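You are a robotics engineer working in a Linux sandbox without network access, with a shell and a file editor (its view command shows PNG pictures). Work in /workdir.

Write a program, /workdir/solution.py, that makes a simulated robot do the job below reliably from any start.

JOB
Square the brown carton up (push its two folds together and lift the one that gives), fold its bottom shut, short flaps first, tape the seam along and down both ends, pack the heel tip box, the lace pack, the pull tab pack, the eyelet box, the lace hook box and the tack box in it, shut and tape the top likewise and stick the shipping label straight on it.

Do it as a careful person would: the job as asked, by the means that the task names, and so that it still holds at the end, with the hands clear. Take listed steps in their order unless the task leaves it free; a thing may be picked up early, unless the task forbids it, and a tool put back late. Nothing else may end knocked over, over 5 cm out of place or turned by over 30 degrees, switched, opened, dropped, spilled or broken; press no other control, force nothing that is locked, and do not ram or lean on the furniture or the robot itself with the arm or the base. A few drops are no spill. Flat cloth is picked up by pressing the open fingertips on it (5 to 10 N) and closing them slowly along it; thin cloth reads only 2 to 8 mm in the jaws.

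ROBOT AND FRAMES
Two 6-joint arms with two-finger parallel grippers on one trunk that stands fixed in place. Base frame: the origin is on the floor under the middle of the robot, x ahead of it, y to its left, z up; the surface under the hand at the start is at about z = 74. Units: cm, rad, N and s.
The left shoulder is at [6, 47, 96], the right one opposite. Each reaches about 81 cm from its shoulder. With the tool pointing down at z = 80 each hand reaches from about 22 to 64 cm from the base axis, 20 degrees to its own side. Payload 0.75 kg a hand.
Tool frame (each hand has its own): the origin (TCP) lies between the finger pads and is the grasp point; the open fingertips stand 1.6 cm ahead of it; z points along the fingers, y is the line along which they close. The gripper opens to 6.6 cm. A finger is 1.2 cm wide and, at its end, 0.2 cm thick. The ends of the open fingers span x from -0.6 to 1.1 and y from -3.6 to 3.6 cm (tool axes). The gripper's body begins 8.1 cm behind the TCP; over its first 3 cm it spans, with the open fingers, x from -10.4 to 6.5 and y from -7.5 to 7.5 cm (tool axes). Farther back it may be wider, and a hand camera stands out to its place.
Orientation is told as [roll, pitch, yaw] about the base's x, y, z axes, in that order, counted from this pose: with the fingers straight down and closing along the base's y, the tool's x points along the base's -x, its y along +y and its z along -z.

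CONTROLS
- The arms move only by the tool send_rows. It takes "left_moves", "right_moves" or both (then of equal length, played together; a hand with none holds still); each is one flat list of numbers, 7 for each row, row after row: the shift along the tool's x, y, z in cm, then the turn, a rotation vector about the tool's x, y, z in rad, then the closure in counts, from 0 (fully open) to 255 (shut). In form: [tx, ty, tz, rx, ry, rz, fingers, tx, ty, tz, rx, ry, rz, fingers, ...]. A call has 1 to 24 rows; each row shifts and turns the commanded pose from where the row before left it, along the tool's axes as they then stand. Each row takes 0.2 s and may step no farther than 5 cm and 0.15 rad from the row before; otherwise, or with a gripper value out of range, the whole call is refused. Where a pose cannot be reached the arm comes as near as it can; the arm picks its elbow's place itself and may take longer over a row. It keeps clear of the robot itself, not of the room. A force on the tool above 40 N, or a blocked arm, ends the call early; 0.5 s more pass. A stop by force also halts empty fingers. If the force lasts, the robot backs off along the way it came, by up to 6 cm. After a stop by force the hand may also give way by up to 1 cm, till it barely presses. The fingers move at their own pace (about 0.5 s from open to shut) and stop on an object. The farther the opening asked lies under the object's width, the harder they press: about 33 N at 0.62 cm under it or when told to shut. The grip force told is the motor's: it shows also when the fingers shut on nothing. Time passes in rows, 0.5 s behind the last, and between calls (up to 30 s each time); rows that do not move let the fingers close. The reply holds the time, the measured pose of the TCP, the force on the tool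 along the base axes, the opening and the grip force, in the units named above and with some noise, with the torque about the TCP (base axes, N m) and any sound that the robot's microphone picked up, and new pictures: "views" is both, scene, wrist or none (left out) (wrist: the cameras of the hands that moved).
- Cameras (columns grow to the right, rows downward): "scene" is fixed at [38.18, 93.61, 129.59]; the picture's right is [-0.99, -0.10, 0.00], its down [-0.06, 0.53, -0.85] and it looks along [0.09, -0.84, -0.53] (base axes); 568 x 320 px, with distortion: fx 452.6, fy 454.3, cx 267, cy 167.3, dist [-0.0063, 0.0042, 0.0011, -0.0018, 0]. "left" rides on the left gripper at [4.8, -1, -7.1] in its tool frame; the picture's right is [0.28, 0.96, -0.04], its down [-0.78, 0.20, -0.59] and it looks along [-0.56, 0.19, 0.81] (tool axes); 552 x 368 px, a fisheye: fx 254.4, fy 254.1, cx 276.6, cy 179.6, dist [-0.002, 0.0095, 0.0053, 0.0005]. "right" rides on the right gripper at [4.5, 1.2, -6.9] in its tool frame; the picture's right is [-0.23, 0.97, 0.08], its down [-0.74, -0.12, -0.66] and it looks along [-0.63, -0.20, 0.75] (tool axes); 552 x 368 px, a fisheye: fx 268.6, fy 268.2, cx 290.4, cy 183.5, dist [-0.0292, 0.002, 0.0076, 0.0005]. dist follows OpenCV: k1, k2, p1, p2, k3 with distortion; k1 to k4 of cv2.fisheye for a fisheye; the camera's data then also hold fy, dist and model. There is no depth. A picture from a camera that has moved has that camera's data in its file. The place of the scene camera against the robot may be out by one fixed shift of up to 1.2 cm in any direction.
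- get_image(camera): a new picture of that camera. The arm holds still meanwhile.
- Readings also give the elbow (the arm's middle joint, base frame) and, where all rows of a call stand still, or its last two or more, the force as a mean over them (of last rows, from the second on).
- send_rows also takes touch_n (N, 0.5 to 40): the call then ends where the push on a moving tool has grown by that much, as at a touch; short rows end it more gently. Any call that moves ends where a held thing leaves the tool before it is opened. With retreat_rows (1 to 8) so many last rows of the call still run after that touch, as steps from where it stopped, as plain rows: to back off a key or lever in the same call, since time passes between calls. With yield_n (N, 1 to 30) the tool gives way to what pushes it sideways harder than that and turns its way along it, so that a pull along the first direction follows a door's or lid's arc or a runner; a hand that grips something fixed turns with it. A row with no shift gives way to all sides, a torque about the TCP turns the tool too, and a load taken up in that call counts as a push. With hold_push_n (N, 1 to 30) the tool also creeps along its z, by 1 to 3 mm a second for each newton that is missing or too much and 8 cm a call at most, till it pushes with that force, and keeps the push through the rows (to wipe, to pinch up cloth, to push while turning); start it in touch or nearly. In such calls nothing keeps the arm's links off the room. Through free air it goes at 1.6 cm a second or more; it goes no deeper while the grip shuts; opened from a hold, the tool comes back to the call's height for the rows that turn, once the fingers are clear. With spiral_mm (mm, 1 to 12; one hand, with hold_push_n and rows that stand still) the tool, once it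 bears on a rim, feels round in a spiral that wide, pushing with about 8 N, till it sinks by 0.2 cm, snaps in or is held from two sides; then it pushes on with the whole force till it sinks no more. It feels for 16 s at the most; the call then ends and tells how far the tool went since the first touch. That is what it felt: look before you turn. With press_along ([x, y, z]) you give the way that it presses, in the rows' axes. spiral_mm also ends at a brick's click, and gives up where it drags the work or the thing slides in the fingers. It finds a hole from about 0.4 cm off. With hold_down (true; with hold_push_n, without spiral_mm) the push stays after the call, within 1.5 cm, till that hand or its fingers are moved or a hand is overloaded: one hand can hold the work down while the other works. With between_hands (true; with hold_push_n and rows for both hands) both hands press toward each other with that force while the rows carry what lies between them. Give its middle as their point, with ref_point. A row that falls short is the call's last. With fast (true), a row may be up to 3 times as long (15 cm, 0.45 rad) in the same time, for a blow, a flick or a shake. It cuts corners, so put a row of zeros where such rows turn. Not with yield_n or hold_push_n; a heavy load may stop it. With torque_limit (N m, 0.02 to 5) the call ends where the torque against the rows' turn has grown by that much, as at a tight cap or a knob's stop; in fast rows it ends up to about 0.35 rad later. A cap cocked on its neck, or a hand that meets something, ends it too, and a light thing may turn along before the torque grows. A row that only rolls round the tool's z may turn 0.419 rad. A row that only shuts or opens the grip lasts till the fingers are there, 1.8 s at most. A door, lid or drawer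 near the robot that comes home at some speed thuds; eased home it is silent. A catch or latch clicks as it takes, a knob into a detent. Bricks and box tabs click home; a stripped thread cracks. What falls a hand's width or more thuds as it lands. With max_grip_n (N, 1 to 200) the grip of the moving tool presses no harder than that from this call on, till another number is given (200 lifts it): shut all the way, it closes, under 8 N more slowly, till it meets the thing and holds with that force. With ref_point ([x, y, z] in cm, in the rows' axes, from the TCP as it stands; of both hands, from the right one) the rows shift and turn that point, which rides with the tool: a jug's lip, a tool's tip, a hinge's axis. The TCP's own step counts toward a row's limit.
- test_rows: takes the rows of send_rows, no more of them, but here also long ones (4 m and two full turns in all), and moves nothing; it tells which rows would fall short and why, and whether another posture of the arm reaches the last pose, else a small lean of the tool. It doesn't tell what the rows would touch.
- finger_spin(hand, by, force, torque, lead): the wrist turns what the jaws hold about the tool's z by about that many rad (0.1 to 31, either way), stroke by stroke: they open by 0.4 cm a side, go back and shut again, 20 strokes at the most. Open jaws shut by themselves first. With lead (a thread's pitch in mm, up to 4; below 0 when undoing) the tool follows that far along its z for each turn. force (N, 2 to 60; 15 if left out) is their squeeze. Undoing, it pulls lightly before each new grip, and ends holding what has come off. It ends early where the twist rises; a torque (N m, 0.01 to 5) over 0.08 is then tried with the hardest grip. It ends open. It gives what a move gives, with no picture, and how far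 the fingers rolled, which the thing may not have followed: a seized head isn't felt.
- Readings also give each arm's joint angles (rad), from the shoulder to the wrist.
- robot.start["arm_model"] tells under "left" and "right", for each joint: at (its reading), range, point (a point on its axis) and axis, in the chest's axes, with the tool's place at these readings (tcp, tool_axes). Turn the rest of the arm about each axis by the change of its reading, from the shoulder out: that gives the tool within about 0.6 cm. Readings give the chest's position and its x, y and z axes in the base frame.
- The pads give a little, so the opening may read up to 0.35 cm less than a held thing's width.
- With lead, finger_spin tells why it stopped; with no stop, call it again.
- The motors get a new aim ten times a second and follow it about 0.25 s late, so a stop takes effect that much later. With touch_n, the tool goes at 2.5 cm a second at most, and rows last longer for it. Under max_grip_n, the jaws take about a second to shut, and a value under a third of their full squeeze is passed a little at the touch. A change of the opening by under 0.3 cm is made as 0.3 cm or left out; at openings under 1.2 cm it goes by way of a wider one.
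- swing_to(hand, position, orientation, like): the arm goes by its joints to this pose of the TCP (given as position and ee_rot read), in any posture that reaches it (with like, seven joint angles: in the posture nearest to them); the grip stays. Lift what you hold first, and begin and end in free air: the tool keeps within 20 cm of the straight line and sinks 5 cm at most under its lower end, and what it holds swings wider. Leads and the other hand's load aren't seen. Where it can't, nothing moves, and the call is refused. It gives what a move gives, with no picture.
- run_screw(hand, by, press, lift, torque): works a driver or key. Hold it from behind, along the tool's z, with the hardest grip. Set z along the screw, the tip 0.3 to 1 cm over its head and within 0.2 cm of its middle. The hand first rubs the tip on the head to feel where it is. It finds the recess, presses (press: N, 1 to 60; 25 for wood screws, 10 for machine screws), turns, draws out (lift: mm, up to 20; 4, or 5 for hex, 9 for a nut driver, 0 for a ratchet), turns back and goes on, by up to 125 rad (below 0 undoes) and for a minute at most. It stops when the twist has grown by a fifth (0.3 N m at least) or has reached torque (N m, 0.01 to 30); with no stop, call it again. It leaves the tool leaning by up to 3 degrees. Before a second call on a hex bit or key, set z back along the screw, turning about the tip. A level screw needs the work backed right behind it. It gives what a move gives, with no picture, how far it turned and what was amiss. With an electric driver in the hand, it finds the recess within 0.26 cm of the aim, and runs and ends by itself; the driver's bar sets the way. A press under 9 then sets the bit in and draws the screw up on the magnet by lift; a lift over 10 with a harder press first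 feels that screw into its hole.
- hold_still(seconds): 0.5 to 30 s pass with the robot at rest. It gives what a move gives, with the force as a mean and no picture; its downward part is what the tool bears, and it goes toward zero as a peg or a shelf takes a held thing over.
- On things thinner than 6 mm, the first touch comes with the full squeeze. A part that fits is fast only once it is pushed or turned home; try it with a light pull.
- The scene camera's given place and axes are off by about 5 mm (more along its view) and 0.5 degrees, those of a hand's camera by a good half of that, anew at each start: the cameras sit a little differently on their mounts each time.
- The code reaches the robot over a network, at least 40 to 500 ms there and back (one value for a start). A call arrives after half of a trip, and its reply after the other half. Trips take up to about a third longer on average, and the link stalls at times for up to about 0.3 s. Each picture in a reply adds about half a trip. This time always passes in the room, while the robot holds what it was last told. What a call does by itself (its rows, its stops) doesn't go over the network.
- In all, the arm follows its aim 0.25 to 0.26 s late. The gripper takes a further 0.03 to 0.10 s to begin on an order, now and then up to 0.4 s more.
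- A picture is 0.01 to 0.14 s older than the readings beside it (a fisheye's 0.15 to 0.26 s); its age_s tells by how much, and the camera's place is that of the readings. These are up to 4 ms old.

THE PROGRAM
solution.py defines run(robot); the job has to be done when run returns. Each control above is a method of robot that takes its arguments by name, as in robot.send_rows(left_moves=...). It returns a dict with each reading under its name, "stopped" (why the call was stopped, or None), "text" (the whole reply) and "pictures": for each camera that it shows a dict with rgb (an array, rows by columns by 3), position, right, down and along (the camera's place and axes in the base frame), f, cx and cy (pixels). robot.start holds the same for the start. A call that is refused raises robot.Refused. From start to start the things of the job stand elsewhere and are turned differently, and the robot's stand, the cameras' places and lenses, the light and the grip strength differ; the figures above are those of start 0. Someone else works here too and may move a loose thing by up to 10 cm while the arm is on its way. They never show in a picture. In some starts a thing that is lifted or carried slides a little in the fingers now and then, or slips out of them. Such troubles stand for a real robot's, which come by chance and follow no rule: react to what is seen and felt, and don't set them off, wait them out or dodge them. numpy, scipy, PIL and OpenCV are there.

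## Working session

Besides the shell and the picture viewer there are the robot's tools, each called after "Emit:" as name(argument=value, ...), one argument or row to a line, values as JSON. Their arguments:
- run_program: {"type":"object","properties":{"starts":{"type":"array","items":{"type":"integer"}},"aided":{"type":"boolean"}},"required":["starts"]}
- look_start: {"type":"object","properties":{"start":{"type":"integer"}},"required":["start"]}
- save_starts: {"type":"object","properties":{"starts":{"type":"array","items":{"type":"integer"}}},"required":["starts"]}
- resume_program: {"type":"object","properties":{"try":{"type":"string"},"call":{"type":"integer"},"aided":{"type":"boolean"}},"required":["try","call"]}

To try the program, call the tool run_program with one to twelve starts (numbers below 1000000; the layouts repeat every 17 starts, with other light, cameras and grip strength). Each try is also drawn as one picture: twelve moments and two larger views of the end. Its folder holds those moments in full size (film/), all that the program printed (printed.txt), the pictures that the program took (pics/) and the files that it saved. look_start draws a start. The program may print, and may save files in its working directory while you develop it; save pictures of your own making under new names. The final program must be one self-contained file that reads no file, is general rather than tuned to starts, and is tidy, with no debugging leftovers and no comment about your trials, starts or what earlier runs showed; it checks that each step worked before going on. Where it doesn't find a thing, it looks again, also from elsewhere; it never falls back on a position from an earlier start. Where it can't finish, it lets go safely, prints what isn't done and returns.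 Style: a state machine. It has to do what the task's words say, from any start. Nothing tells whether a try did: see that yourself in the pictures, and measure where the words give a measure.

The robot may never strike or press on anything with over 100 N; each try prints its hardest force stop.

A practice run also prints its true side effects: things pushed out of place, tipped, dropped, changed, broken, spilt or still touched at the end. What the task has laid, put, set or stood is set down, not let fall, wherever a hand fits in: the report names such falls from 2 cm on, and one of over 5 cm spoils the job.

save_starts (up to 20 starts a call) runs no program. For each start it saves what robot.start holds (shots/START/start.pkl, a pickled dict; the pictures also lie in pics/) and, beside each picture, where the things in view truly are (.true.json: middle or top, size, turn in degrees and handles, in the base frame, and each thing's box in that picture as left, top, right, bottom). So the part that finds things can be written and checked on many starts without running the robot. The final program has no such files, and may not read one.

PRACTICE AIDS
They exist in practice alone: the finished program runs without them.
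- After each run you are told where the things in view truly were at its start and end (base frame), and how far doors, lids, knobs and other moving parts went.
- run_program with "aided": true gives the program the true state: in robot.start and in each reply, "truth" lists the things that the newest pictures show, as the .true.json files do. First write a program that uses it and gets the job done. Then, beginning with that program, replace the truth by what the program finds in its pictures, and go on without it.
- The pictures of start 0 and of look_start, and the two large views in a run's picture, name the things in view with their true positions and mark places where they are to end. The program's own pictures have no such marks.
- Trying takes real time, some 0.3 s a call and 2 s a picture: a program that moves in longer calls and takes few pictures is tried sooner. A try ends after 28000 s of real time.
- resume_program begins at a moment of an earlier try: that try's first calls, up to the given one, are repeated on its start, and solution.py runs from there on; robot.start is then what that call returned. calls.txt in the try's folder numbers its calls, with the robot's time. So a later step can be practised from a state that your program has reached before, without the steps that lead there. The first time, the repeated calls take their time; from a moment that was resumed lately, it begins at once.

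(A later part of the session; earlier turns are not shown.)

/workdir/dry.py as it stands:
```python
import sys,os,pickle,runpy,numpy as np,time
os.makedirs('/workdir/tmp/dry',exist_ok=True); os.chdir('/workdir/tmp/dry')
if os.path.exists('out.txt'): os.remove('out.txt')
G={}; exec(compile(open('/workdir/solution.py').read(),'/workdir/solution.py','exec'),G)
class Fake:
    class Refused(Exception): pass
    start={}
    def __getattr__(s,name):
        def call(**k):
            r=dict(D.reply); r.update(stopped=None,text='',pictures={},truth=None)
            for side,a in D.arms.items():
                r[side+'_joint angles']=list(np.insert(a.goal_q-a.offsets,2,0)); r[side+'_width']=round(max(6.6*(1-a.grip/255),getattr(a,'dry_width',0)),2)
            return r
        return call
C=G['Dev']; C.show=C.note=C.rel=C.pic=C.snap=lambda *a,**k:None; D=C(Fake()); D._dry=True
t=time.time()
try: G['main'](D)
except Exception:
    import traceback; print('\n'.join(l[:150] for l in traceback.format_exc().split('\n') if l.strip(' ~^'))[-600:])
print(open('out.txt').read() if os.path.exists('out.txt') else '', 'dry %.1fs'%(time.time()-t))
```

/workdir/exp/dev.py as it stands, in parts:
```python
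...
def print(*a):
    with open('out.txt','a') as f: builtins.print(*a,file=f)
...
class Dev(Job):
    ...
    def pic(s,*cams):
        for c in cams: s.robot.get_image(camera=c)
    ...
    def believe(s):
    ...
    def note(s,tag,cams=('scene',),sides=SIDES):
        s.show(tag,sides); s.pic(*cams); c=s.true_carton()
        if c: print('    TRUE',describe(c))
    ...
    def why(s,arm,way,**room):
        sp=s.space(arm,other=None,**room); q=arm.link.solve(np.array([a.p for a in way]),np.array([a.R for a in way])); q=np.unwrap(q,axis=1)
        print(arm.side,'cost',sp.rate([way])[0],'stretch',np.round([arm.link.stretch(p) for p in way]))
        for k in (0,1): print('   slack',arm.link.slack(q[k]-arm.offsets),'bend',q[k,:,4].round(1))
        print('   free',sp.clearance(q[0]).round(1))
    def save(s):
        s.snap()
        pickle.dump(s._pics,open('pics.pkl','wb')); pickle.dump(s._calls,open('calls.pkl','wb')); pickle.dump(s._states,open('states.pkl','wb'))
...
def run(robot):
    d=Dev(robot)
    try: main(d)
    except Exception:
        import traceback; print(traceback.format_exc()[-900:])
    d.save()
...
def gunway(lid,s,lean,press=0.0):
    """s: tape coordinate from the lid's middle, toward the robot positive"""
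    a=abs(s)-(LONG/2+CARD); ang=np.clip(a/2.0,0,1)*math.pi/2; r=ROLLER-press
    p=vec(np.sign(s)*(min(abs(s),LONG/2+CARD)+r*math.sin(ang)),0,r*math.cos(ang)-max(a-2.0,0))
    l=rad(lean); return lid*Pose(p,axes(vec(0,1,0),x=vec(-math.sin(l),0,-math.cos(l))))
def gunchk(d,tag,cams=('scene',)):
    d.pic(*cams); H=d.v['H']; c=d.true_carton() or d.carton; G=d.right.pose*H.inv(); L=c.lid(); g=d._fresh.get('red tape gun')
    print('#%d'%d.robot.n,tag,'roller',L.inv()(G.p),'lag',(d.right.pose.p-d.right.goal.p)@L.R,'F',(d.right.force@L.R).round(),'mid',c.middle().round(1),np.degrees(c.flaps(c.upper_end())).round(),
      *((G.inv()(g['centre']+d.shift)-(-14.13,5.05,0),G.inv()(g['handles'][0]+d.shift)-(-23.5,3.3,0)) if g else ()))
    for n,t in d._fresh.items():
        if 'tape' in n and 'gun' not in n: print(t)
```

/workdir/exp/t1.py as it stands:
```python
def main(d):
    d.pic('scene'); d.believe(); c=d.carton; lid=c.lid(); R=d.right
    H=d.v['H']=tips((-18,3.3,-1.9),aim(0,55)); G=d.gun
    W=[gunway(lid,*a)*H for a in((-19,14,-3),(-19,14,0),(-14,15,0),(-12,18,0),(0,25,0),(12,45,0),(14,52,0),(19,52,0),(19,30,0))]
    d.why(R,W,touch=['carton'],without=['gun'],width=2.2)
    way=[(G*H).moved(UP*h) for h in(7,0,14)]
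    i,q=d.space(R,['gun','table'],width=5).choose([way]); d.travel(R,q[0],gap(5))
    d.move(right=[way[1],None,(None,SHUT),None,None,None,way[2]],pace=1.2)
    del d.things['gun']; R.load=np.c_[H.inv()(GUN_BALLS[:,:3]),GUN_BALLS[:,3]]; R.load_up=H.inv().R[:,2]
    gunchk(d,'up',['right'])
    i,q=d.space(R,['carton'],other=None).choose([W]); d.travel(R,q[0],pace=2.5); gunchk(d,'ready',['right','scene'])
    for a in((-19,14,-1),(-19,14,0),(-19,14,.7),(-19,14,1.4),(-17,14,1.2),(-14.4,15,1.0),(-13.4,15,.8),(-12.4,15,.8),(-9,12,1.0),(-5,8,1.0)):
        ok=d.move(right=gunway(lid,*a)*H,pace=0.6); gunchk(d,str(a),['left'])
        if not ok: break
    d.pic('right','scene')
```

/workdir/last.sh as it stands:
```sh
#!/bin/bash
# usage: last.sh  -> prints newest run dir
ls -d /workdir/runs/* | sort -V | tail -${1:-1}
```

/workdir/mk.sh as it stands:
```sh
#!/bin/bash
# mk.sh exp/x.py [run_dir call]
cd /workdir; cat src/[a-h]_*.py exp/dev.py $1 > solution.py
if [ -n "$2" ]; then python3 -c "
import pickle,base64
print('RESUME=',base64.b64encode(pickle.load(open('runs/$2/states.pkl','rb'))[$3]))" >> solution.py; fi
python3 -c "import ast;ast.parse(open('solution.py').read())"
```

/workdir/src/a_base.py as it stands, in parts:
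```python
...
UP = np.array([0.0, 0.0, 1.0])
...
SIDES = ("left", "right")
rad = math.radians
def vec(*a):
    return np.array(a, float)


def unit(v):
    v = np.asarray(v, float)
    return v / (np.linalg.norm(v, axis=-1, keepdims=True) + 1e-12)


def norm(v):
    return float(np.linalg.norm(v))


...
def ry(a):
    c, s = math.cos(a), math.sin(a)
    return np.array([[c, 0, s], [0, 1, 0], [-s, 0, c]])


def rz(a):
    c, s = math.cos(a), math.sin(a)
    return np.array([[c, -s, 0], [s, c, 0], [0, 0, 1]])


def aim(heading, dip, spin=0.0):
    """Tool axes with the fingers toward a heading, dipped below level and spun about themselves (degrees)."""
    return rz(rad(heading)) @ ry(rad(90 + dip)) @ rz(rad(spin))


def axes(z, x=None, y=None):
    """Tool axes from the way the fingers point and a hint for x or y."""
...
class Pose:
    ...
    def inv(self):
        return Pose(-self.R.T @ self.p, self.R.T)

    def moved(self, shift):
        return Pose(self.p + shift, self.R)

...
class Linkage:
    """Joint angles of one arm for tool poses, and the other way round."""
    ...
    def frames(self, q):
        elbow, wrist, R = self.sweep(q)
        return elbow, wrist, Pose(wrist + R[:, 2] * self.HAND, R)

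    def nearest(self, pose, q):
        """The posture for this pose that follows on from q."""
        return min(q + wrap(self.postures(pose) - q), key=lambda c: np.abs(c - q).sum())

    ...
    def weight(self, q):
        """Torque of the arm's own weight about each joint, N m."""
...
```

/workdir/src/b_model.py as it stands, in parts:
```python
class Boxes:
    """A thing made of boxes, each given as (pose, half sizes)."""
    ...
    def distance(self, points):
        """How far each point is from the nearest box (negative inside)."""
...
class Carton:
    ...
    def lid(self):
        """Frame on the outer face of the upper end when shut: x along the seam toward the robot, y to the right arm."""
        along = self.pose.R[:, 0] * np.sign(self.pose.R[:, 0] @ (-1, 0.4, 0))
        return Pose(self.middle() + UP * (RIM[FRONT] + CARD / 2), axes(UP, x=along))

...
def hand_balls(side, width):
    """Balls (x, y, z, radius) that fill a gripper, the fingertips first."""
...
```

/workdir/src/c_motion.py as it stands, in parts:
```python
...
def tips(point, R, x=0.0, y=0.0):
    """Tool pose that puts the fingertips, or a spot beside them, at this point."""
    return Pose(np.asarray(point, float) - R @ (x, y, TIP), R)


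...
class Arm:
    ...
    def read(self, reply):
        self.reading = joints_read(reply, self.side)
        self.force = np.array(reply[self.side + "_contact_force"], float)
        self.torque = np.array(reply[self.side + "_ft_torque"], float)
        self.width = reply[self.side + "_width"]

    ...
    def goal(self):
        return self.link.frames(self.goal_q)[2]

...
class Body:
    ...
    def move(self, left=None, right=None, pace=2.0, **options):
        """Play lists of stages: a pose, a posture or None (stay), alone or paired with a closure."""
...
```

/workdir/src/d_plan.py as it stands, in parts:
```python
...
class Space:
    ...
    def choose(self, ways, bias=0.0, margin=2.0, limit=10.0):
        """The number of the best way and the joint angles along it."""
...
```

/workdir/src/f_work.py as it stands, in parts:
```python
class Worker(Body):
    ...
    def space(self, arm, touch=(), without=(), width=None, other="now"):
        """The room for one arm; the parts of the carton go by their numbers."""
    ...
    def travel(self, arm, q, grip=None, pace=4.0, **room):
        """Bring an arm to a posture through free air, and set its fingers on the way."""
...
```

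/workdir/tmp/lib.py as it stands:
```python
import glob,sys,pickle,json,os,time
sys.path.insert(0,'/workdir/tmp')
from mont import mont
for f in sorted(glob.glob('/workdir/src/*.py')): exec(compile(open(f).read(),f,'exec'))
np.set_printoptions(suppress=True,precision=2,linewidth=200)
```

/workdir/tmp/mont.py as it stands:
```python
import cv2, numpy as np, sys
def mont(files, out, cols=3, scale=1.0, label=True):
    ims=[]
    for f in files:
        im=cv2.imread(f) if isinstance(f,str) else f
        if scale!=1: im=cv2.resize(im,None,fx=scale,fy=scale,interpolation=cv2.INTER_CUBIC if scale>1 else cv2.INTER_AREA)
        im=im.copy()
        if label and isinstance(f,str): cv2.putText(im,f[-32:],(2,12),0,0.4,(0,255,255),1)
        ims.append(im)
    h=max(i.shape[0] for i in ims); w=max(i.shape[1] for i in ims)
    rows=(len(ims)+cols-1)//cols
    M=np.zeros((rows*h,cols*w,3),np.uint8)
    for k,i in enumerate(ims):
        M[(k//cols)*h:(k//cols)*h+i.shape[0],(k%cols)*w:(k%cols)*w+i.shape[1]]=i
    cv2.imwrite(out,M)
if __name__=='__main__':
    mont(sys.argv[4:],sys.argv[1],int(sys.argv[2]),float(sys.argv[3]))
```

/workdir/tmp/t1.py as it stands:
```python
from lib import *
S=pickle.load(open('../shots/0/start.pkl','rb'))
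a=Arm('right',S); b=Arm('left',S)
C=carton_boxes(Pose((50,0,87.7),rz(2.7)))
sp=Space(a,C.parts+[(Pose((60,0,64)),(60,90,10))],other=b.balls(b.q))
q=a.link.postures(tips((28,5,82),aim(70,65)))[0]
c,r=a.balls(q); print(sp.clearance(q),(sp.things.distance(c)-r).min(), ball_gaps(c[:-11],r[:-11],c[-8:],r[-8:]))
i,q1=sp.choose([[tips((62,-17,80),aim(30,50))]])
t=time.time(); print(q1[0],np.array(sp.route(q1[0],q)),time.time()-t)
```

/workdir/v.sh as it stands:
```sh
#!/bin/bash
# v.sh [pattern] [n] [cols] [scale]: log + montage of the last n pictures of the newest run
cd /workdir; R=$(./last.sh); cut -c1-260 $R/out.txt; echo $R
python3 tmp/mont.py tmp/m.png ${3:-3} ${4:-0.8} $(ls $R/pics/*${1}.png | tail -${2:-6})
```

```bash
cd /workdir; sed -i 's/aim(0,55))/aim(0,55,180))/' exp/t1.py; ./mk.sh exp/t1.py 040_start0 121; python3 dry.py | head -12 | cut -c1-200
```

```text
Traceback (most recent call last):
  File "/workdir/dry.py", line 17, in <module>
    try: G['main'](D)
  File "/workdir/solution.py", line 980, in main
    i,q=d.space(R,['gun','table'],width=5).choose([way]); d.travel(R,q[0],gap(5))
  File "/workdir/solution.py", line 622, in choose
    raise Setback("the %s hand has no room to work" % self.arm.side)
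Setback: the right hand has no room to work
right cost [0.65] stretch [59. 57. 59. 58. 52. 50. 50. 49. 49.]
   slack [0.14 0.23 0.12 0.19 0.41 0.47 0.47 0.52 0.52] bend [0.8 0.8 0.9 0.8 0.6 0.7 0.8 0.8 0.5]
   slack [ 0.14  0.23  0.12  0.19 -0.17 -1.15 -1.33 -1.46 -0.95] bend [-0.8 -0.8 -0.9 -0.8 -0.6 -0.7 -0.8 -0.8 -0.5]
   free [2.  2.8 2.6 3.4 5.2 5.  4.6 4.2 5.2]
```

```bash
cd /workdir; cat > exp/x.py <<'E'
def main(d):
    d.believe(); c=d.carton; lid=c.lid(); R=d.right
    for dip,u in((55,-18),(60,-18),(60,-19.5),(66,-19.5)):
        H=tips((u,3.3,-1.9),aim(0,dip,180)); G=d.gun
        d.why(R,[(G*H).moved(UP*h) for h in(7,0,14)],touch=['gun','table'],width=5)
        b=hand_balls('right',5); P=(G*H)(b[:,:3]); dist=Boxes(d.things['gun']).distance(P)-b[:,3]; print(dist.round(1))
E
./mk.sh exp/x.py 040_start0 121; python3 dry.py
```

```text
right cost [44.61] stretch [23. 23. 25.]
   slack [0.53 0.53 0.61] bend [0.4 0.5 0.6]
   slack [0.53 0.26 0.61] bend [-0.4 -0.5 -0.6]
   free [ 1.9 -1.6  6.7]
[1.2 1.2 1.2 1.2 1.1 1.1 1.4 1.3 1.4 1.3 1.5 1.5 1.5 1.5 1.7 1.7 2.3 2.3 2.3 2.3 3.7 3.7 5.3 3.7 3.  3.  3.7 5.3 5.9 4.5 3.9 3.9 4.5 5.9 6.1 5.9 0.9 3.3 3.9]
right cost [29.63] stretch [24. 24. 26.]
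   slack [0.58 0.57 0.66] bend [0.4 0.4 0.6]
   slack [0.58 0.49 0.52] bend [-0.4 -0.4 -0.6]
   free [ 3.3 -1.   6.7]
[1.2 1.2 1.2 1.2 1.1 1.  1.4 1.3 1.4 1.4 1.5 1.5 1.5 1.5 1.8 1.8 2.4 2.4 2.7 2.7 3.9 3.9 5.7 4.3 3.6 3.6 4.3 5.7 6.3 4.9 4.4 4.4 4.9 6.3 5.9 6.1 1.4 4.2 4.7]
right cost [70.5] stretch [23. 23. 26.]
   slack [0.54 0.53 0.63] bend [0.4 0.4 0.6]
   slack [0.54 0.43 0.54] bend [-0.4 -0.4 -0.6]
   free [ 2.9 -2.5  6.7]
[1.2 1.2 1.2 1.2 1.1 1.  1.4 1.3 1.4 1.4 1.5 1.5 1.5 1.5 1.8 1.8 2.4 2.4 2.7 2.7 3.9 3.9 5.7 4.3 3.6 3.6 4.3 5.7 6.3 4.9 4.4 4.4 4.9 6.3 6.2 6.1 2.4 4.4 4.7]
right cost [45.9] stretch [25. 24. 27.]
   slack [0.6  0.58 0.69] bend [0.4 0.3 0.7]
   slack [0.6  0.58 0.33] bend [-0.4 -0.3 -0.7]
   free [ 4.5 -1.6  6.7]
[1.2 1.2 1.2 1.2 1.1 1.1 1.4 1.4 1.4 1.4 1.5 1.5 1.5 1.5 1.9 1.9 2.6 2.6 3.1 3.1 4.2 4.2 6.2 4.8 4.3 4.3 4.8 6.2 6.7 5.4 4.9 4.9 5.4 6.7 6.1 6.3 2.9 5.4 5.5]
 dry 0.0s
```

```bash
cd /workdir; python3 - <<'E'
s=open('exp/t1.py').read()
s=s.replace("way=[(G*H).moved(UP*h) for h in(7,0,14)]","H0=tips((-17.3,3.3,-1.9),aim(0,68,180)); H=d.v['H']=tips((-17.3,3.3,-1.9),aim(0,56,180)); way=[(G*H0).moved(UP*h) for h in(7,0,14)]; d.why(R,way,touch=['gun','table'],width=5)")
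s=s[:s.index("    for a in((-19,14,-1)")]
open('exp/t1.py','w').write(s)
E
./mk.sh exp/t1.py 040_start0 121; python3 dry.py | head -12 | cut -c1-200
```

```text
right cost [0.65] stretch [59. 57. 59. 58. 52. 50. 50. 49. 49.]
   slack [0.14 0.23 0.12 0.19 0.41 0.47 0.47 0.52 0.52] bend [0.8 0.8 0.9 0.8 0.6 0.7 0.8 0.8 0.5]
   slack [ 0.14  0.23  0.12  0.19 -0.17 -1.15 -1.33 -1.46 -0.95] bend [-0.8 -0.8 -0.9 -0.8 -0.6 -0.7 -0.8 -0.8 -0.5]
   free [2.  2.8 2.6 3.4 5.2 5.  4.6 4.2 5.2]
right cost [2.29] stretch [27. 26. 29.]
   slack [0.68 0.66 0.77] bend [0.4 0.2 0.7]
   slack [0.46 0.66 0.25] bend [-0.4 -0.2 -0.7]
   free [5.7 0.9 6.7]
#124 up roller [-22.86  36.27  -5.69] lag [0. 0. 0.] F [-11.  -5.   1.] mid [45.   1.9 87.8] [53. 88. 53. 88.]
#125 ready roller [-16.4    0.3   -3.91] lag [0. 0. 0.] F [-11.  -5.   1.] mid [45.   1.9 87.8] [53. 88. 53. 88.]
 dry 0.1s
```

```bash
cd /workdir; cat >> exp/t1.py <<'E'
    for a in((-19,14,-1),(-19,14,0),(-19,14,.7),(-19,14,1.4),(-17,14,1.2),(-14.4,15,1.0),(-13.4,15,.8),(-12.4,15,.8),(-9,12,1.0),(-5,8,1.0)):
        ok=d.move(right=gunway(lid,*a)*H,pace=0.6); gunchk(d,str(a),['scene'])
        if not ok: break
    d.pic('right','left')
E
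./mk.sh exp/t1.py 040_start0 121
```

```text
(no output)
```

Emit:
resume_program(
  try="040_start0",
  call=121,
  aided=true,
)

```text
start 0: the program ran to its end; ended at 226 s after 30 calls; force stops 0; side effects: order carton back bottom is still touched; order carton front bottom is still touched; order gun is still touched; picture: runs/041_start0/film.png
truly, at the start (base frame, cm): brown carton middle [41.6, 9.6, 74.2], turned -88.0 degrees; heel tip box middle [66.9, 41.7, 76.5], turned 143.0 degrees; brown carton inside top [37.1, 9.5, 82.9], turned -88.0 degrees; lace pack middle [59.4, 33.4, 75.9], turned 64.0 degrees; pull tab pack middle [72.6, 34.2, 75.8], turned 44.0 degrees; eyelet box middle [52.0, 36.4, 76.2], turned 74.0 degrees; lace hook box middle [63.9, 26.4, 76.2], turned 145.0 degrees; tack box middle [59.4, 44.3, 76.1], turned 78.0 degrees; shipping label middle [62.0, -42.8, 81.6], turned -89.0 degrees; brown carton back bottom flap middle [32.7, -7.7, 75.2], turned to 0.0 degrees (shut 90.0, open 0.0); brown carton front bottom flap middle [32.2, 9.3, 74.2], turned to 0.0 degrees (shut 90.0, open 0.0); brown carton left bottom flap middle [32.5, 12.8, 74.9], turned to 0.0 degrees (shut 90.0, open 0.0); brown carton back wall middle [42.1, -7.4, 75.2], turned to 178.0 degrees (shut 90.0, open 0.0); brown carton left wall middle [41.5, 13.1, 74.9], turned to 2.0 degrees (shut 90.0, open 0.0); brown carton back top flap middle [51.5, -7.1, 75.2], turned to 0.0 degrees (shut 90.0, open 0.0); brown carton front top flap middle [51.0, 9.9, 74.2], turned to 0.0 degrees (shut 90.0, open 0.0)
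truly, at the end (base frame, cm): brown carton middle [41.1, -6.3, 87.7], turned -21.0 degrees; heel tip box middle [66.9, 41.7, 76.5], turned 143.0 degrees; brown carton inside top [44.2, 1.8, 92.2], turned -21.0 degrees; lace pack middle [59.4, 33.4, 75.9], turned 64.0 degrees; pull tab pack middle [72.6, 34.2, 75.8], turned 44.0 degrees; eyelet box middle [52.0, 36.4, 76.2], turned 74.0 degrees; lace hook box middle [63.9, 26.4, 76.2], turned 145.0 degrees; tack box middle [59.4, 44.3, 76.1], turned 78.0 degrees; shipping label middle [62.0, -42.8, 81.6], turned -89.0 degrees; brown carton left bottom flap middle [36.9, 4.6, 92.4], turned to 90.0 degrees (shut 90.0, open 0.0); red tape gun middle [55.8, -2.7, 106.4], turned -1.0 degrees; brown carton front bottom flap middle [42.6, -2.2, 92.8], turned to 89.2 degrees (shut 90.0, open 0.0); brown carton left wall middle [32.9, 6.1, 87.7], turned to 89.2 degrees (shut 90.0, open 0.0); brown carton back bottom flap middle [45.9, 5.8, 92.7], turned to 90.3 degrees (shut 90.0, open 0.0); brown carton back wall middle [47.5, 9.9, 87.7], turned to 90.8 degrees (shut 90.0, open 0.0); brown carton right bottom flap middle [51.6, -1.0, 92.4], turned to 90.0 degrees (shut 90.0, open 0.0)
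truly, parts that move: brown carton back bottom flap turns from 90 (shut) to 0 (open) degrees: 0 at the start, 0 to 90.3 on the way, 90.3 at the end; brown carton front bottom flap turns from 90 (shut) to 0 (open) degrees: 0 at the start, -0.2 to 90.3 on the way, 89.2 at the end; brown carton left bottom flap turns from 90 (shut) to 0 (open) degrees: 0 at the start, 0 to 90 on the way, 90 at the end; brown carton back wall turns from 90 (shut) to 0 (open) degrees: 178 at the start, 90.2 to 178 on the way, 90.8 at the end; brown carton left wall turns from 90 (shut) to 0 (open) degrees: 2 at the start, 2 to 89.8 on the way, 89.2 at the end; brown carton back top flap turns from 90 (shut) to 0 (open) degrees: 0 at the start, -0.1 to 0 on the way, -0.1 at the end; brown carton front top flap turns from 90 (shut) to 0 (open) degrees: 0 at the start, 0 to 0.9 on the way, 0.9 at the end; brown carton right bottom flap turns from 90 (shut) to 0 (open) degrees: 83.9 at the start, 83.9 to 90 on the way, 90 at the end
```

```bash
cd /workdir; ./v.sh "" 15 4 0.6 | tail -n +9
```

```text
#126 up roller [-22.24  36.    -6.69] lag [ 0.61  0.01 -0.76] F [ -0.  -0. -14.] mid [45.   1.9 87.8] [89. 90. 90. 90.] [ 0.75  0.04 -0.73] [1.09 0.08 1.72]
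#129 ready roller [-15.82   0.45  -4.64] lag [ 0.3  -0.06 -0.72] F [ 18.  23. -11.] mid [45.   1.9 87.8] [89. 90. 90. 90.] [ 0.63  0.09 -0.87] [1.03 0.07 1.57]
#131 (-19, 14, -1) roller [-13.97   0.31  -6.7 ] lag [ 0.13 -0.18 -2.07] F [-19. -26.  -1.] mid [45.   1.9 87.8] [89. 90. 90. 90.] [ 0.63  0.01 -0.92] [0.97 0.03 1.55]
#133 (-19, 14, 0) roller [-13.55   0.5   -6.64] lag [-0.25  0.09 -2.01] F [-20. -25.  -0.] mid [45.   1.9 87.8] [89. 90. 90. 90.] [ 0.63  0.06 -0.87] [1.03 0.07 1.61]
#135 (-19, 14, 0.7) roller [-13.53   0.66  -6.62] lag [-0.7  0.2 -2. ] F [-22. -25.  -1.] mid [45.   1.9 87.8] [89. 90. 90. 90.] [ 0.61  0.2  -0.88] [1.04 0.11 1.61]
#137 (-19, 14, 1.4) roller [-13.56   0.86  -6.5 ] lag [-1.21  0.38 -1.9 ] F [-22. -24.  -3.] mid [45.   1.9 87.8] [89. 90. 90. 90.] [ 0.62  0.09 -0.88] [1.01 0.05 1.46]
#139 (-17, 14, 1.2) roller [-13.27   0.59  -4.45] lag [-0.76  0.2  -1.84] F [  6.  15. -11.] mid [45.   1.9 87.8] [89. 90. 90. 90.] [ 0.7   0.18 -0.81] [1.06 0.03 1.58]
#141 (-14.4, 15, 1.0) roller [-13.32   0.61  -1.7 ] lag [-0.69  0.21 -1.69] F [  8.  16. -14.] mid [45.   1.9 87.8] [89. 90. 90. 90.] [ 0.65  0.1  -0.84] [1.09 0.05 1.55]
#143 (-13.4, 15, 0.8) roller [-13.26   0.63  -1.13] lag [-0.54  0.22 -1.42] F [  8.  16. -11.] mid [45.   1.9 87.8] [89. 90. 90. 90.] [ 0.63  0.17 -0.86] [1.05 0.03 1.59]
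#145 (-12.4, 15, 0.8) roller [-13.33   0.84  -1.45] lag [-0.87  0.29 -1.87] F [-22. -24.   4.] mid [45.   1.9 87.8] [89. 90. 90. 90.] [ 0.59  0.12 -0.96] [0.93 0.02 1.55]
#147 (-9, 12, 1.0) roller [-11.5    0.95  -1.57] lag [-1.71  0.42 -1.82] F [-23. -25.   3.] mid [45.   1.9 87.8] [89. 90. 90. 90.] [ 0.54  0.5  -0.8 ] [ 1.13 -0.43  1.49]
   TXT 148 heard: rip
#149 (-5, 8, 1.0) roller [-9.63  1.34 -1.27] lag [-2.86  0.84 -1.5 ] F [-26. -24.   2.] mid [45.   1.8 87.8] [89. 90. 90. 90.] [ 0.43  1.04 -0.79] [ 1.2  -0.73  1.2 ]
/workdir/runs/041_start0
```

View /workdir/tmp/m.png

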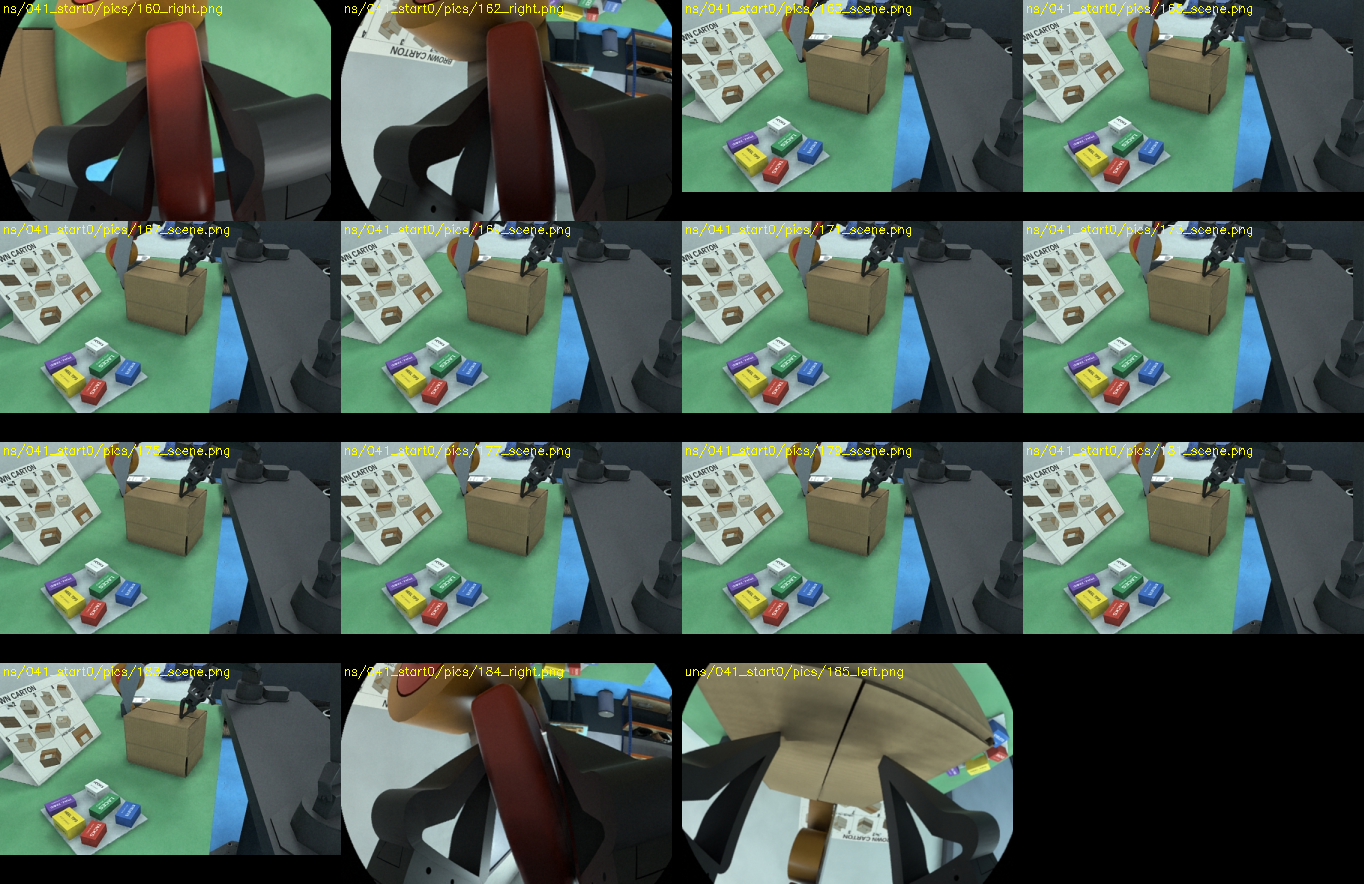

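```bash
cd /workdir; python3 -c "
from PIL import Image
a=Image.open('runs/041_start0/film.png'); print(a.size)
w,h=a.size; a.crop((0,int(h*0.58),w,h)).save('tmp/m.png')"; cat runs/041_start0/printed.txt | head; tail -5 runs/041_start0/calls.txt
```

```text
(1280, 1000)
147 223.5 s get_image
148 225.2 s send_rows
149 225.2 s get_image
150 225.4 s get_image
151 225.5 s get_image
```

View /workdir/tmp/m.png

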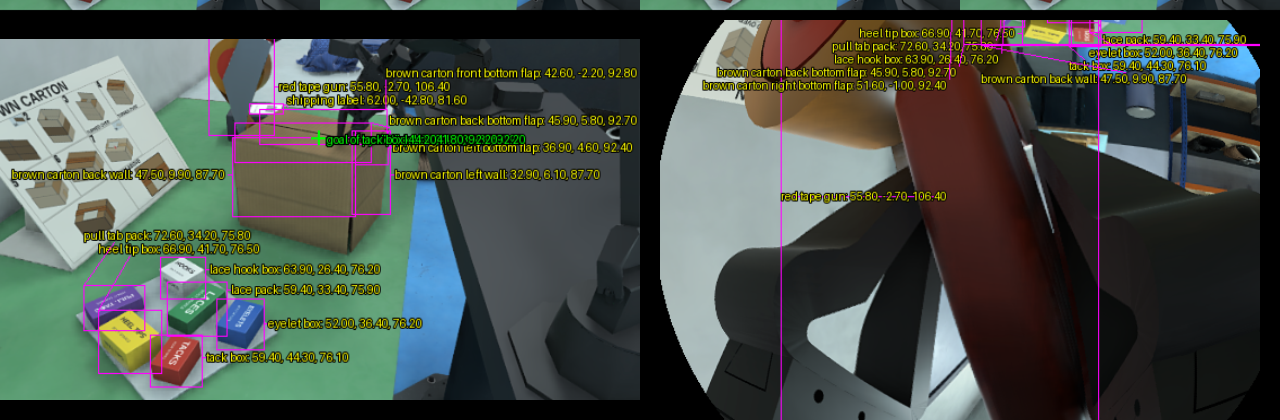

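```bash
cd /workdir; cat >> exp/dev.py <<'E'
def peek(d,arm,target,eyes,**room):
    """point the hand camera at target from the best of these places"""
    ways=[];bias=[]
    for j,e in enumerate(eyes):
        v=unit(vec(*target)-e)
        for roll in range(0,360,30):
          for off in (0.1,0.35,0.7):
            R=axes(v,x=UP)@rz(rad(roll))@ry(off); ways.append([Pose(e-R@vec(4.6,0,-7),R)]); bias.append(j*0.5+0.2*abs(off-0.2))
    i,q=d.space(arm,**room).choose(ways,bias); d.travel(arm,q[0]); d.pic(arm.side)
E
cat > exp/t2.py <<'E'
def main(d):
    lid=d.carton.lid(); H=d.v['H']
    d.move(right=[gunway(lid,-12.4,15,.8)*H,gunway(lid,-14.4,15,-2)*H],pace=0.8); gunchk(d,'back')
    d.move(right=[gunway(lid,-12.4,20,-5)*H,(gunway(lid,-12.4,20,-7)*H).moved(lid.R[:,1]*12)],pace=0.8); gunchk(d,'away')
    d.move(d.left.goal.moved(UP*8)); d.note('free',sides=[])
    peek(d,d.left,lid(-12.4,0,-3),[lid(-22,-8,2),lid(-20,-12,2),lid(-18,-14,3)])
E
./mk.sh exp/t2.py 041_start0 151; python3 dry.py | cut -c1-150
```

```text
Traceback (most recent call last):
  File "/workdir/dry.py", line 17, in <module>
    try: G['main'](D)
  File "/workdir/solution.py", line 988, in main
    peek(d,d.left,lid(-12.4,0,-3),[lid(-22,-8,2),lid(-20,-12,2),lid(-18,-14,3)])
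  File "/workdir/solution.py", line 982, in peek
    i,q=d.space(arm,**room).choose(ways,bias); d.travel(arm,q[0]); d.pic(arm.side)
  File "/workdir/solution.py", line 622, in choose
    raise Setback("the %s hand has no room to work" % self.arm.side)
Setback: the left hand has no room to work
#152 back roller [-15.58   0.    -0.02] lag [-0.  0.  0.] F [-26. -24.   2.] mid [45.1  1.9 87.8] [89. 90. 90. 90.]
#154 away roller [-12.51  12.     8.2 ] lag [0. 0. 0.] F [-26. -24.   2.] mid [45.1  1.9 87.8] [89. 90. 90. 90.]
 dry 0.0s
```

Emit:
resume_program(
  try="041_start0",
  call=151,
  aided=true,
)

```text
start 0: the program ran to its end; ended at 237 s after 7 calls; force stops 0; side effects: order gun is still touched; picture: runs/042_start0/film.png
truly, at the start (base frame, cm): brown carton middle [41.6, 9.6, 74.2], turned -88.0 degrees; heel tip box middle [66.9, 41.7, 76.5], turned 143.0 degrees; brown carton inside top [37.1, 9.5, 82.9], turned -88.0 degrees; lace pack middle [59.4, 33.4, 75.9], turned 64.0 degrees; pull tab pack middle [72.6, 34.2, 75.8], turned 44.0 degrees; eyelet box middle [52.0, 36.4, 76.2], turned 74.0 degrees; lace hook box middle [63.9, 26.4, 76.2], turned 145.0 degrees; tack box middle [59.4, 44.3, 76.1], turned 78.0 degrees; shipping label middle [62.0, -42.8, 81.6], turned -89.0 degrees; brown carton back bottom flap middle [32.7, -7.7, 75.2], turned to 0.0 degrees (shut 90.0, open 0.0); brown carton front bottom flap middle [32.2, 9.3, 74.2], turned to 0.0 degrees (shut 90.0, open 0.0); brown carton left bottom flap middle [32.5, 12.8, 74.9], turned to 0.0 degrees (shut 90.0, open 0.0); brown carton back wall middle [42.1, -7.4, 75.2], turned to 178.0 degrees (shut 90.0, open 0.0); brown carton left wall middle [41.5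, 13.1, 74.9], turned to 2.0 degrees (shut 90.0, open 0.0); brown carton back top flap middle [51.5, -7.1, 75.2], turned to 0.0 degrees (shut 90.0, open 0.0); brown carton front top flap middle [51.0, 9.9, 74.2], turned to 0.0 degrees (shut 90.0, open 0.0)
truly, at the end (base frame, cm): brown carton middle [41.1, -6.2, 87.7], turned -21.0 degrees; heel tip box middle [66.9, 41.7, 76.5], turned 143.0 degrees; brown carton inside top [44.2, 2.0, 92.1], turned -21.0 degrees; lace pack middle [59.4, 33.4, 75.9], turned 64.0 degrees; pull tab pack middle [72.6, 34.2, 75.8], turned 44.0 degrees; eyelet box middle [52.0, 36.4, 76.2], turned 74.0 degrees; lace hook box middle [63.9, 26.4, 76.2], turned 145.0 degrees; tack box middle [59.4, 44.3, 76.1], turned 78.0 degrees; shipping label middle [62.0, -42.8, 81.6], turned -89.0 degrees; red tape gun middle [52.3, -13.5, 113.6], turned 5.0 degrees; brown carton left bottom flap middle [36.9, 4.7, 92.5], turned to 88.1 degrees (shut 90.0, open 0.0); brown carton front bottom flap middle [42.3, -2.9, 95.3], turned to 53.3 degrees (shut 90.0, open 0.0); brown carton back bottom flap middle [46.2, 6.8, 95.3], turned to 53.3 degrees (shut 90.0, open 0.0); brown carton left wall middle [32.9, 6.2, 87.7], turned to 89.1 degrees (shut 90.0, open 0.0); brown carton right bottom flap middle [51.7, -0.8, 92.5], turned to 88.1 degrees (shut 90.0, open 0.0); brown carton back wall middle [47.5, 10.0, 87.7], turned to 90.9 degrees (shut 90.0, open 0.0)
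truly, parts that move: brown carton back bottom flap turns from 90 (shut) to 0 (open) degrees: 0 at the start, 0 to 90.3 on the way, 53.3 at the end; brown carton front bottom flap turns from 90 (shut) to 0 (open) degrees: 0 at the start, 0 to 89.2 on the way, 53.3 at the end; brown carton left bottom flap turns from 90 (shut) to 0 (open) degrees: 0 at the start, 0 to 90 on the way, 88.1 at the end; brown carton back wall turns from 90 (shut) to 0 (open) degrees: 178 at the start, 90.8 to 178 on the way, 90.9 at the end; brown carton left wall turns from 90 (shut) to 0 (open) degrees: 2 at the start, 2 to 89.2 on the way, 89.1 at the end; brown carton back top flap turns from 90 (shut) to 0 (open) degrees: 0 at the start, 0 to 0 on the way, 0 at the end; brown carton front top flap turns from 90 (shut) to 0 (open) degrees: 0 at the start, 0 to 0.9 on the way, 0.9 at the end; brown carton left top flap turns from 90 (shut) to 0 (open) degrees: -0 at the start, -0 to -0 on the way, -0 at the end
```

```bash
cd /workdir; ./v.sh "" 4 2 1
```

```text
   TXT 152 heard: snap
#153 back roller [-15.02   0.23  -0.66] lag [ 0.3   0.07 -0.61] F [ 19.  24. -14.] mid [45.   1.8 87.8] [89. 90. 90. 90.] [ 1.22  0.19 -0.29] [1.38 0.13 1.33]
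#156 away roller [-12.17  11.99   6.68] lag [-0.12 -0.31 -1.45] F [-11. -15.   2.] mid [45.   1.8 87.8] [89. 90. 90. 90.] [ 1.13  0.1  -0.26] [1.36 0.03 1.46]
    TRUE mid[45.   1.9 87.8] x[ 0.94 -0.35  0.  ] z[ 0. -0. -1.] corner 89.1 flaps[53 90 53 88  1  0  0  0]
Traceback (most recent call last):
  File "solution.py", line 957, in run
    try: main(d)
         ~~~~^^^
  File "solution.py", line 988, in main
    peek(d,d.left,lid(-12.4,0,-3),[lid(-22,-8,2),lid(-20,-12,2),lid(-18,-14,3)])
    ~~~~^^^^^^^^^^^^^^^^^^^^^^^^^^^^^^^^^^^^^^^^^^^^^^^^^^^^^^^^^^^^^^^^^^^^^^^^
  File "solution.py", line 982, in peek
    i,q=d.space(arm,**room).choose(ways,bias); d.travel(arm,q[0]); d.pic(arm.side)
        ~~~~~~~~~~~~~~~~~~~~~~~~~~^^^^^^^^^^^
  File "solution.py", line 622, in choose
    raise Setback("the %s hand has no room to work" % self.arm.side)
<run_path>.Setback: the left hand has no room to work

/workdir/runs/042_start0
```

View /workdir/tmp/m.png

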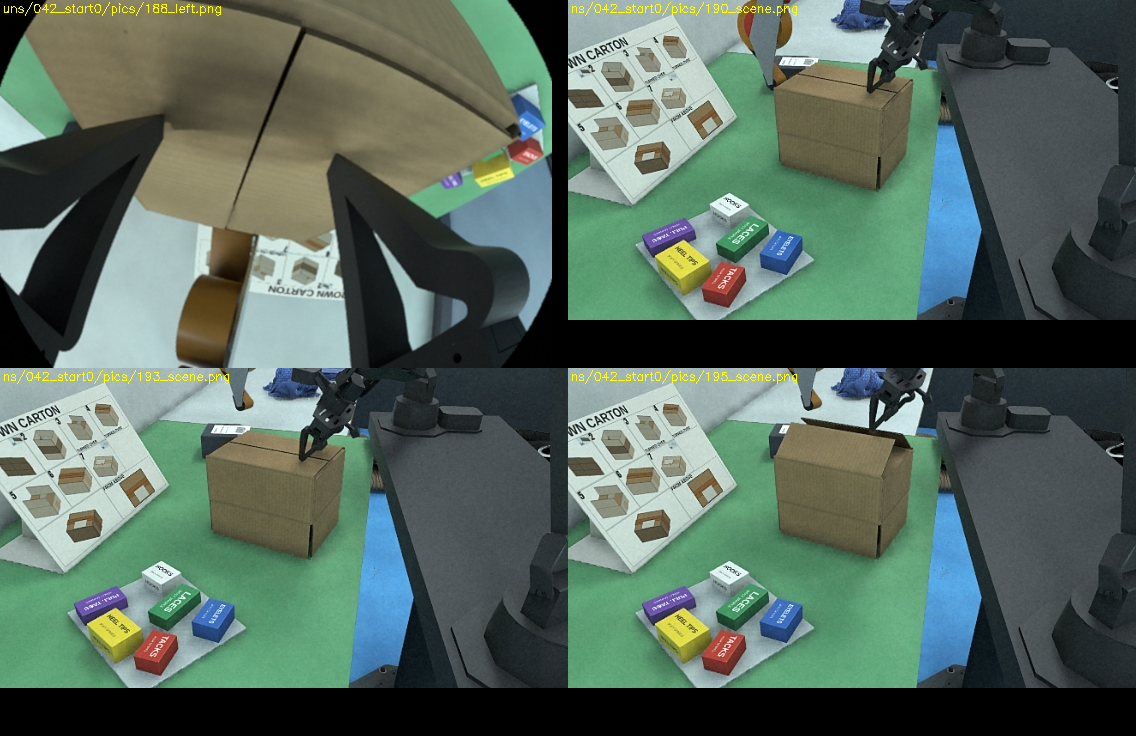

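```bash
cd /workdir; cat > tmp/fitload.py <<'E'
exec(open('/workdir/src/a_base.py').read()); import pickle
np.set_printoptions(suppress=True,precision=1,linewidth=200)
L=Linkage('right',(6,-47,96)); SAG=vec(0,3.3,1.5,13,10,10)/1000; FR=vec(3,16,7,3.5,4.5,4)/1000
H=tips((-18.3,3.3,-1.9),aim(0,42,180)); com=H.inv()(vec(-11,4.5,-0.3))
def lever(q):
    J=np.zeros(6)
    for j in range(6):
        e=np.zeros(6); e[j]=1e-4; J[j]=-(L.frames(q+e)[2](com)[2]-L.frames(q)[2](com)[2])/1e-4*0.0981
    return J
for run,sel in(('041_start0',[2,3,4,5]),('042_start0',[0,1,2])):
    C=pickle.load(open(f'/workdir/runs/{run}/calls.pkl','rb'))
    for i in sel:
        p,R,q,F,T,drift,g=C[i][3]['right']; told=L.nearest(Pose(p,R),q)
        print(i,'res',(q-told-SAG*L.weight(q)+FR*drift)*1000,'drift',drift,'per kg',SAG*lever(q)*1000)
E
python3 tmp/fitload.py
```

```text
Traceback (most recent call last):
  File "/workdir/tmp/fitload.py", line 4, in <module>
    H=tips((-18.3,3.3,-1.9),aim(0,42,180)); com=H.inv()(vec(-11,4.5,-0.3))
      ^^^^
NameError: name 'tips' is not defined
```

```bash
cd /workdir; sed -i "1s/.*/import pickle,glob\nfor f in sorted(glob.glob('\/workdir\/src\/[a-d]_*.py')): exec(open(f).read())/" tmp/fitload.py; python3 tmp/fitload.py
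```

```text
2 res [ 7.6 13.1  7.7  1.6 -8.5 -1.4] drift [ 1. -1. -1.  1.  1. -1.] per kg [-0.  12.2  5.3  8.   9.6 -0.4]
3 res [ 2.   4.9  5.7 -5.4  5.5  9.6] drift [ 1.  1. -1.  1.  1.  1.] per kg [-0.  23.   6.9 -8.2 14.7  2.1]
4 res [ 0.4 27.1  1.4 -2.4  7.5  6.4] drift [ 1. -1.  1.  1. -1. -1.] per kg [-0.  22.7  6.9 -8.1 13.9  2. ]
5 res [ -6.4  21.3  13.2   4.8  -3.2 -11.2] drift [ 1.  -1.   1.  -0.1 -1.   0.2] per kg [-0.  22.6  7.  -7.7 14.   2.1]
0 res [ 1.  -7.3 25.6 -1.7 -3.1  3.4] drift [-1.  1. -1.  1.  1. -1.] per kg [-0.  22.8  6.9 -7.7 15.8  2.2]
1 res [-2.3 17.5 16.5  5.6 -7.   0.5] drift [-1. -1.  1.  1. -1. -1.] per kg [-0.  21.7  7.  -4.5 17.2  2.6]
2 res [-0.8 20.6  3.5 -1.2  2.5  6.9] drift [-1.  -1.   1.   1.   0.3 -1. ] per kg [-0.  19.   7.  -7.6 15.6  2.6]
```

```bash
cd /workdir; cat >> tmp/fitload.py <<'E'
from scipy.optimize import least_squares
rows=[]
for f in sorted(glob.glob('/workdir/runs/0[234]*/calls.pkl')):
    C=pickle.load(open(f,'rb')); run=f.split('/')[-2]
    for i,c in enumerate(C):
        if c[0]!='send_rows' or c[1] or i==0: continue
        for side in SIDES:
            if side not in c[3] or len(c[3][side])<7 or side not in C[i-1][3]: continue
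            p,R,q,F,T,drift,g=c[3][side]
            if norm(p-C[i-1][3][side][0])<4: continue
            LL=Linkage(side,(6,47 if side=='left' else -47,96)); told=LL.nearest(Pose(p,R),q)
            gun=side=='right' and (run[:3]=='042' or (run[:3]=='041' and i>=2))
            rows.append((q-told,LL.weight(q),lever(q)*gun,drift,np.full(6,4. if gun else 1)))
A=np.array(rows); print(len(A))
def res(x):
    w=A[:,1]+x[18]*A[:,2]
    return ((A[:,0]*1000-x[:6]*w+(x[6:12]+x[12:18]*abs(w))*A[:,3])*(abs(A[:,3])>0.99))
r=least_squares(lambda x:np.r_[(res(x)*A[:,4]**.5).ravel(),x[:18]*0.01],np.r_[SAG*1000,FR*1000,np.zeros(6),.5],loss='cauchy',f_scale=2)
np.set_printoptions(precision=2); print(r.x[:18].reshape(3,6),r.x[18]); print(np.median(abs(res(r.x)),0), np.median(abs(res(np.r_[SAG*1000,FR*1000,np.zeros(6),.5])),0)); print(res(r.x)[A[:,4,0]>1])
E
python3 tmp/fitload.py | tail -n +8
```

```text
198
[[ 0.    3.16  1.84 13.89  4.53  5.59]
 [ 2.16 10.1   4.47  2.05  6.99  3.49]
 [ 0.    1.46  0.67  5.19 -3.04  8.32]] 0.4131813093636166
[1.86 3.71 2.3  3.06 2.89 3.42] [2.14 4.98 2.57 3.32 3.3  3.45]
[[ 6.74  7.52  3.57 -1.85 -8.84 -0.97]
 [ 1.16  8.8  -0.7   0.17  4.53  8.95]
 [-1.48  0.07 13.02  8.51 -5.92 -0.38]
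 [ 0.08  7.19  0.1   3.97  0.    6.08]]
```

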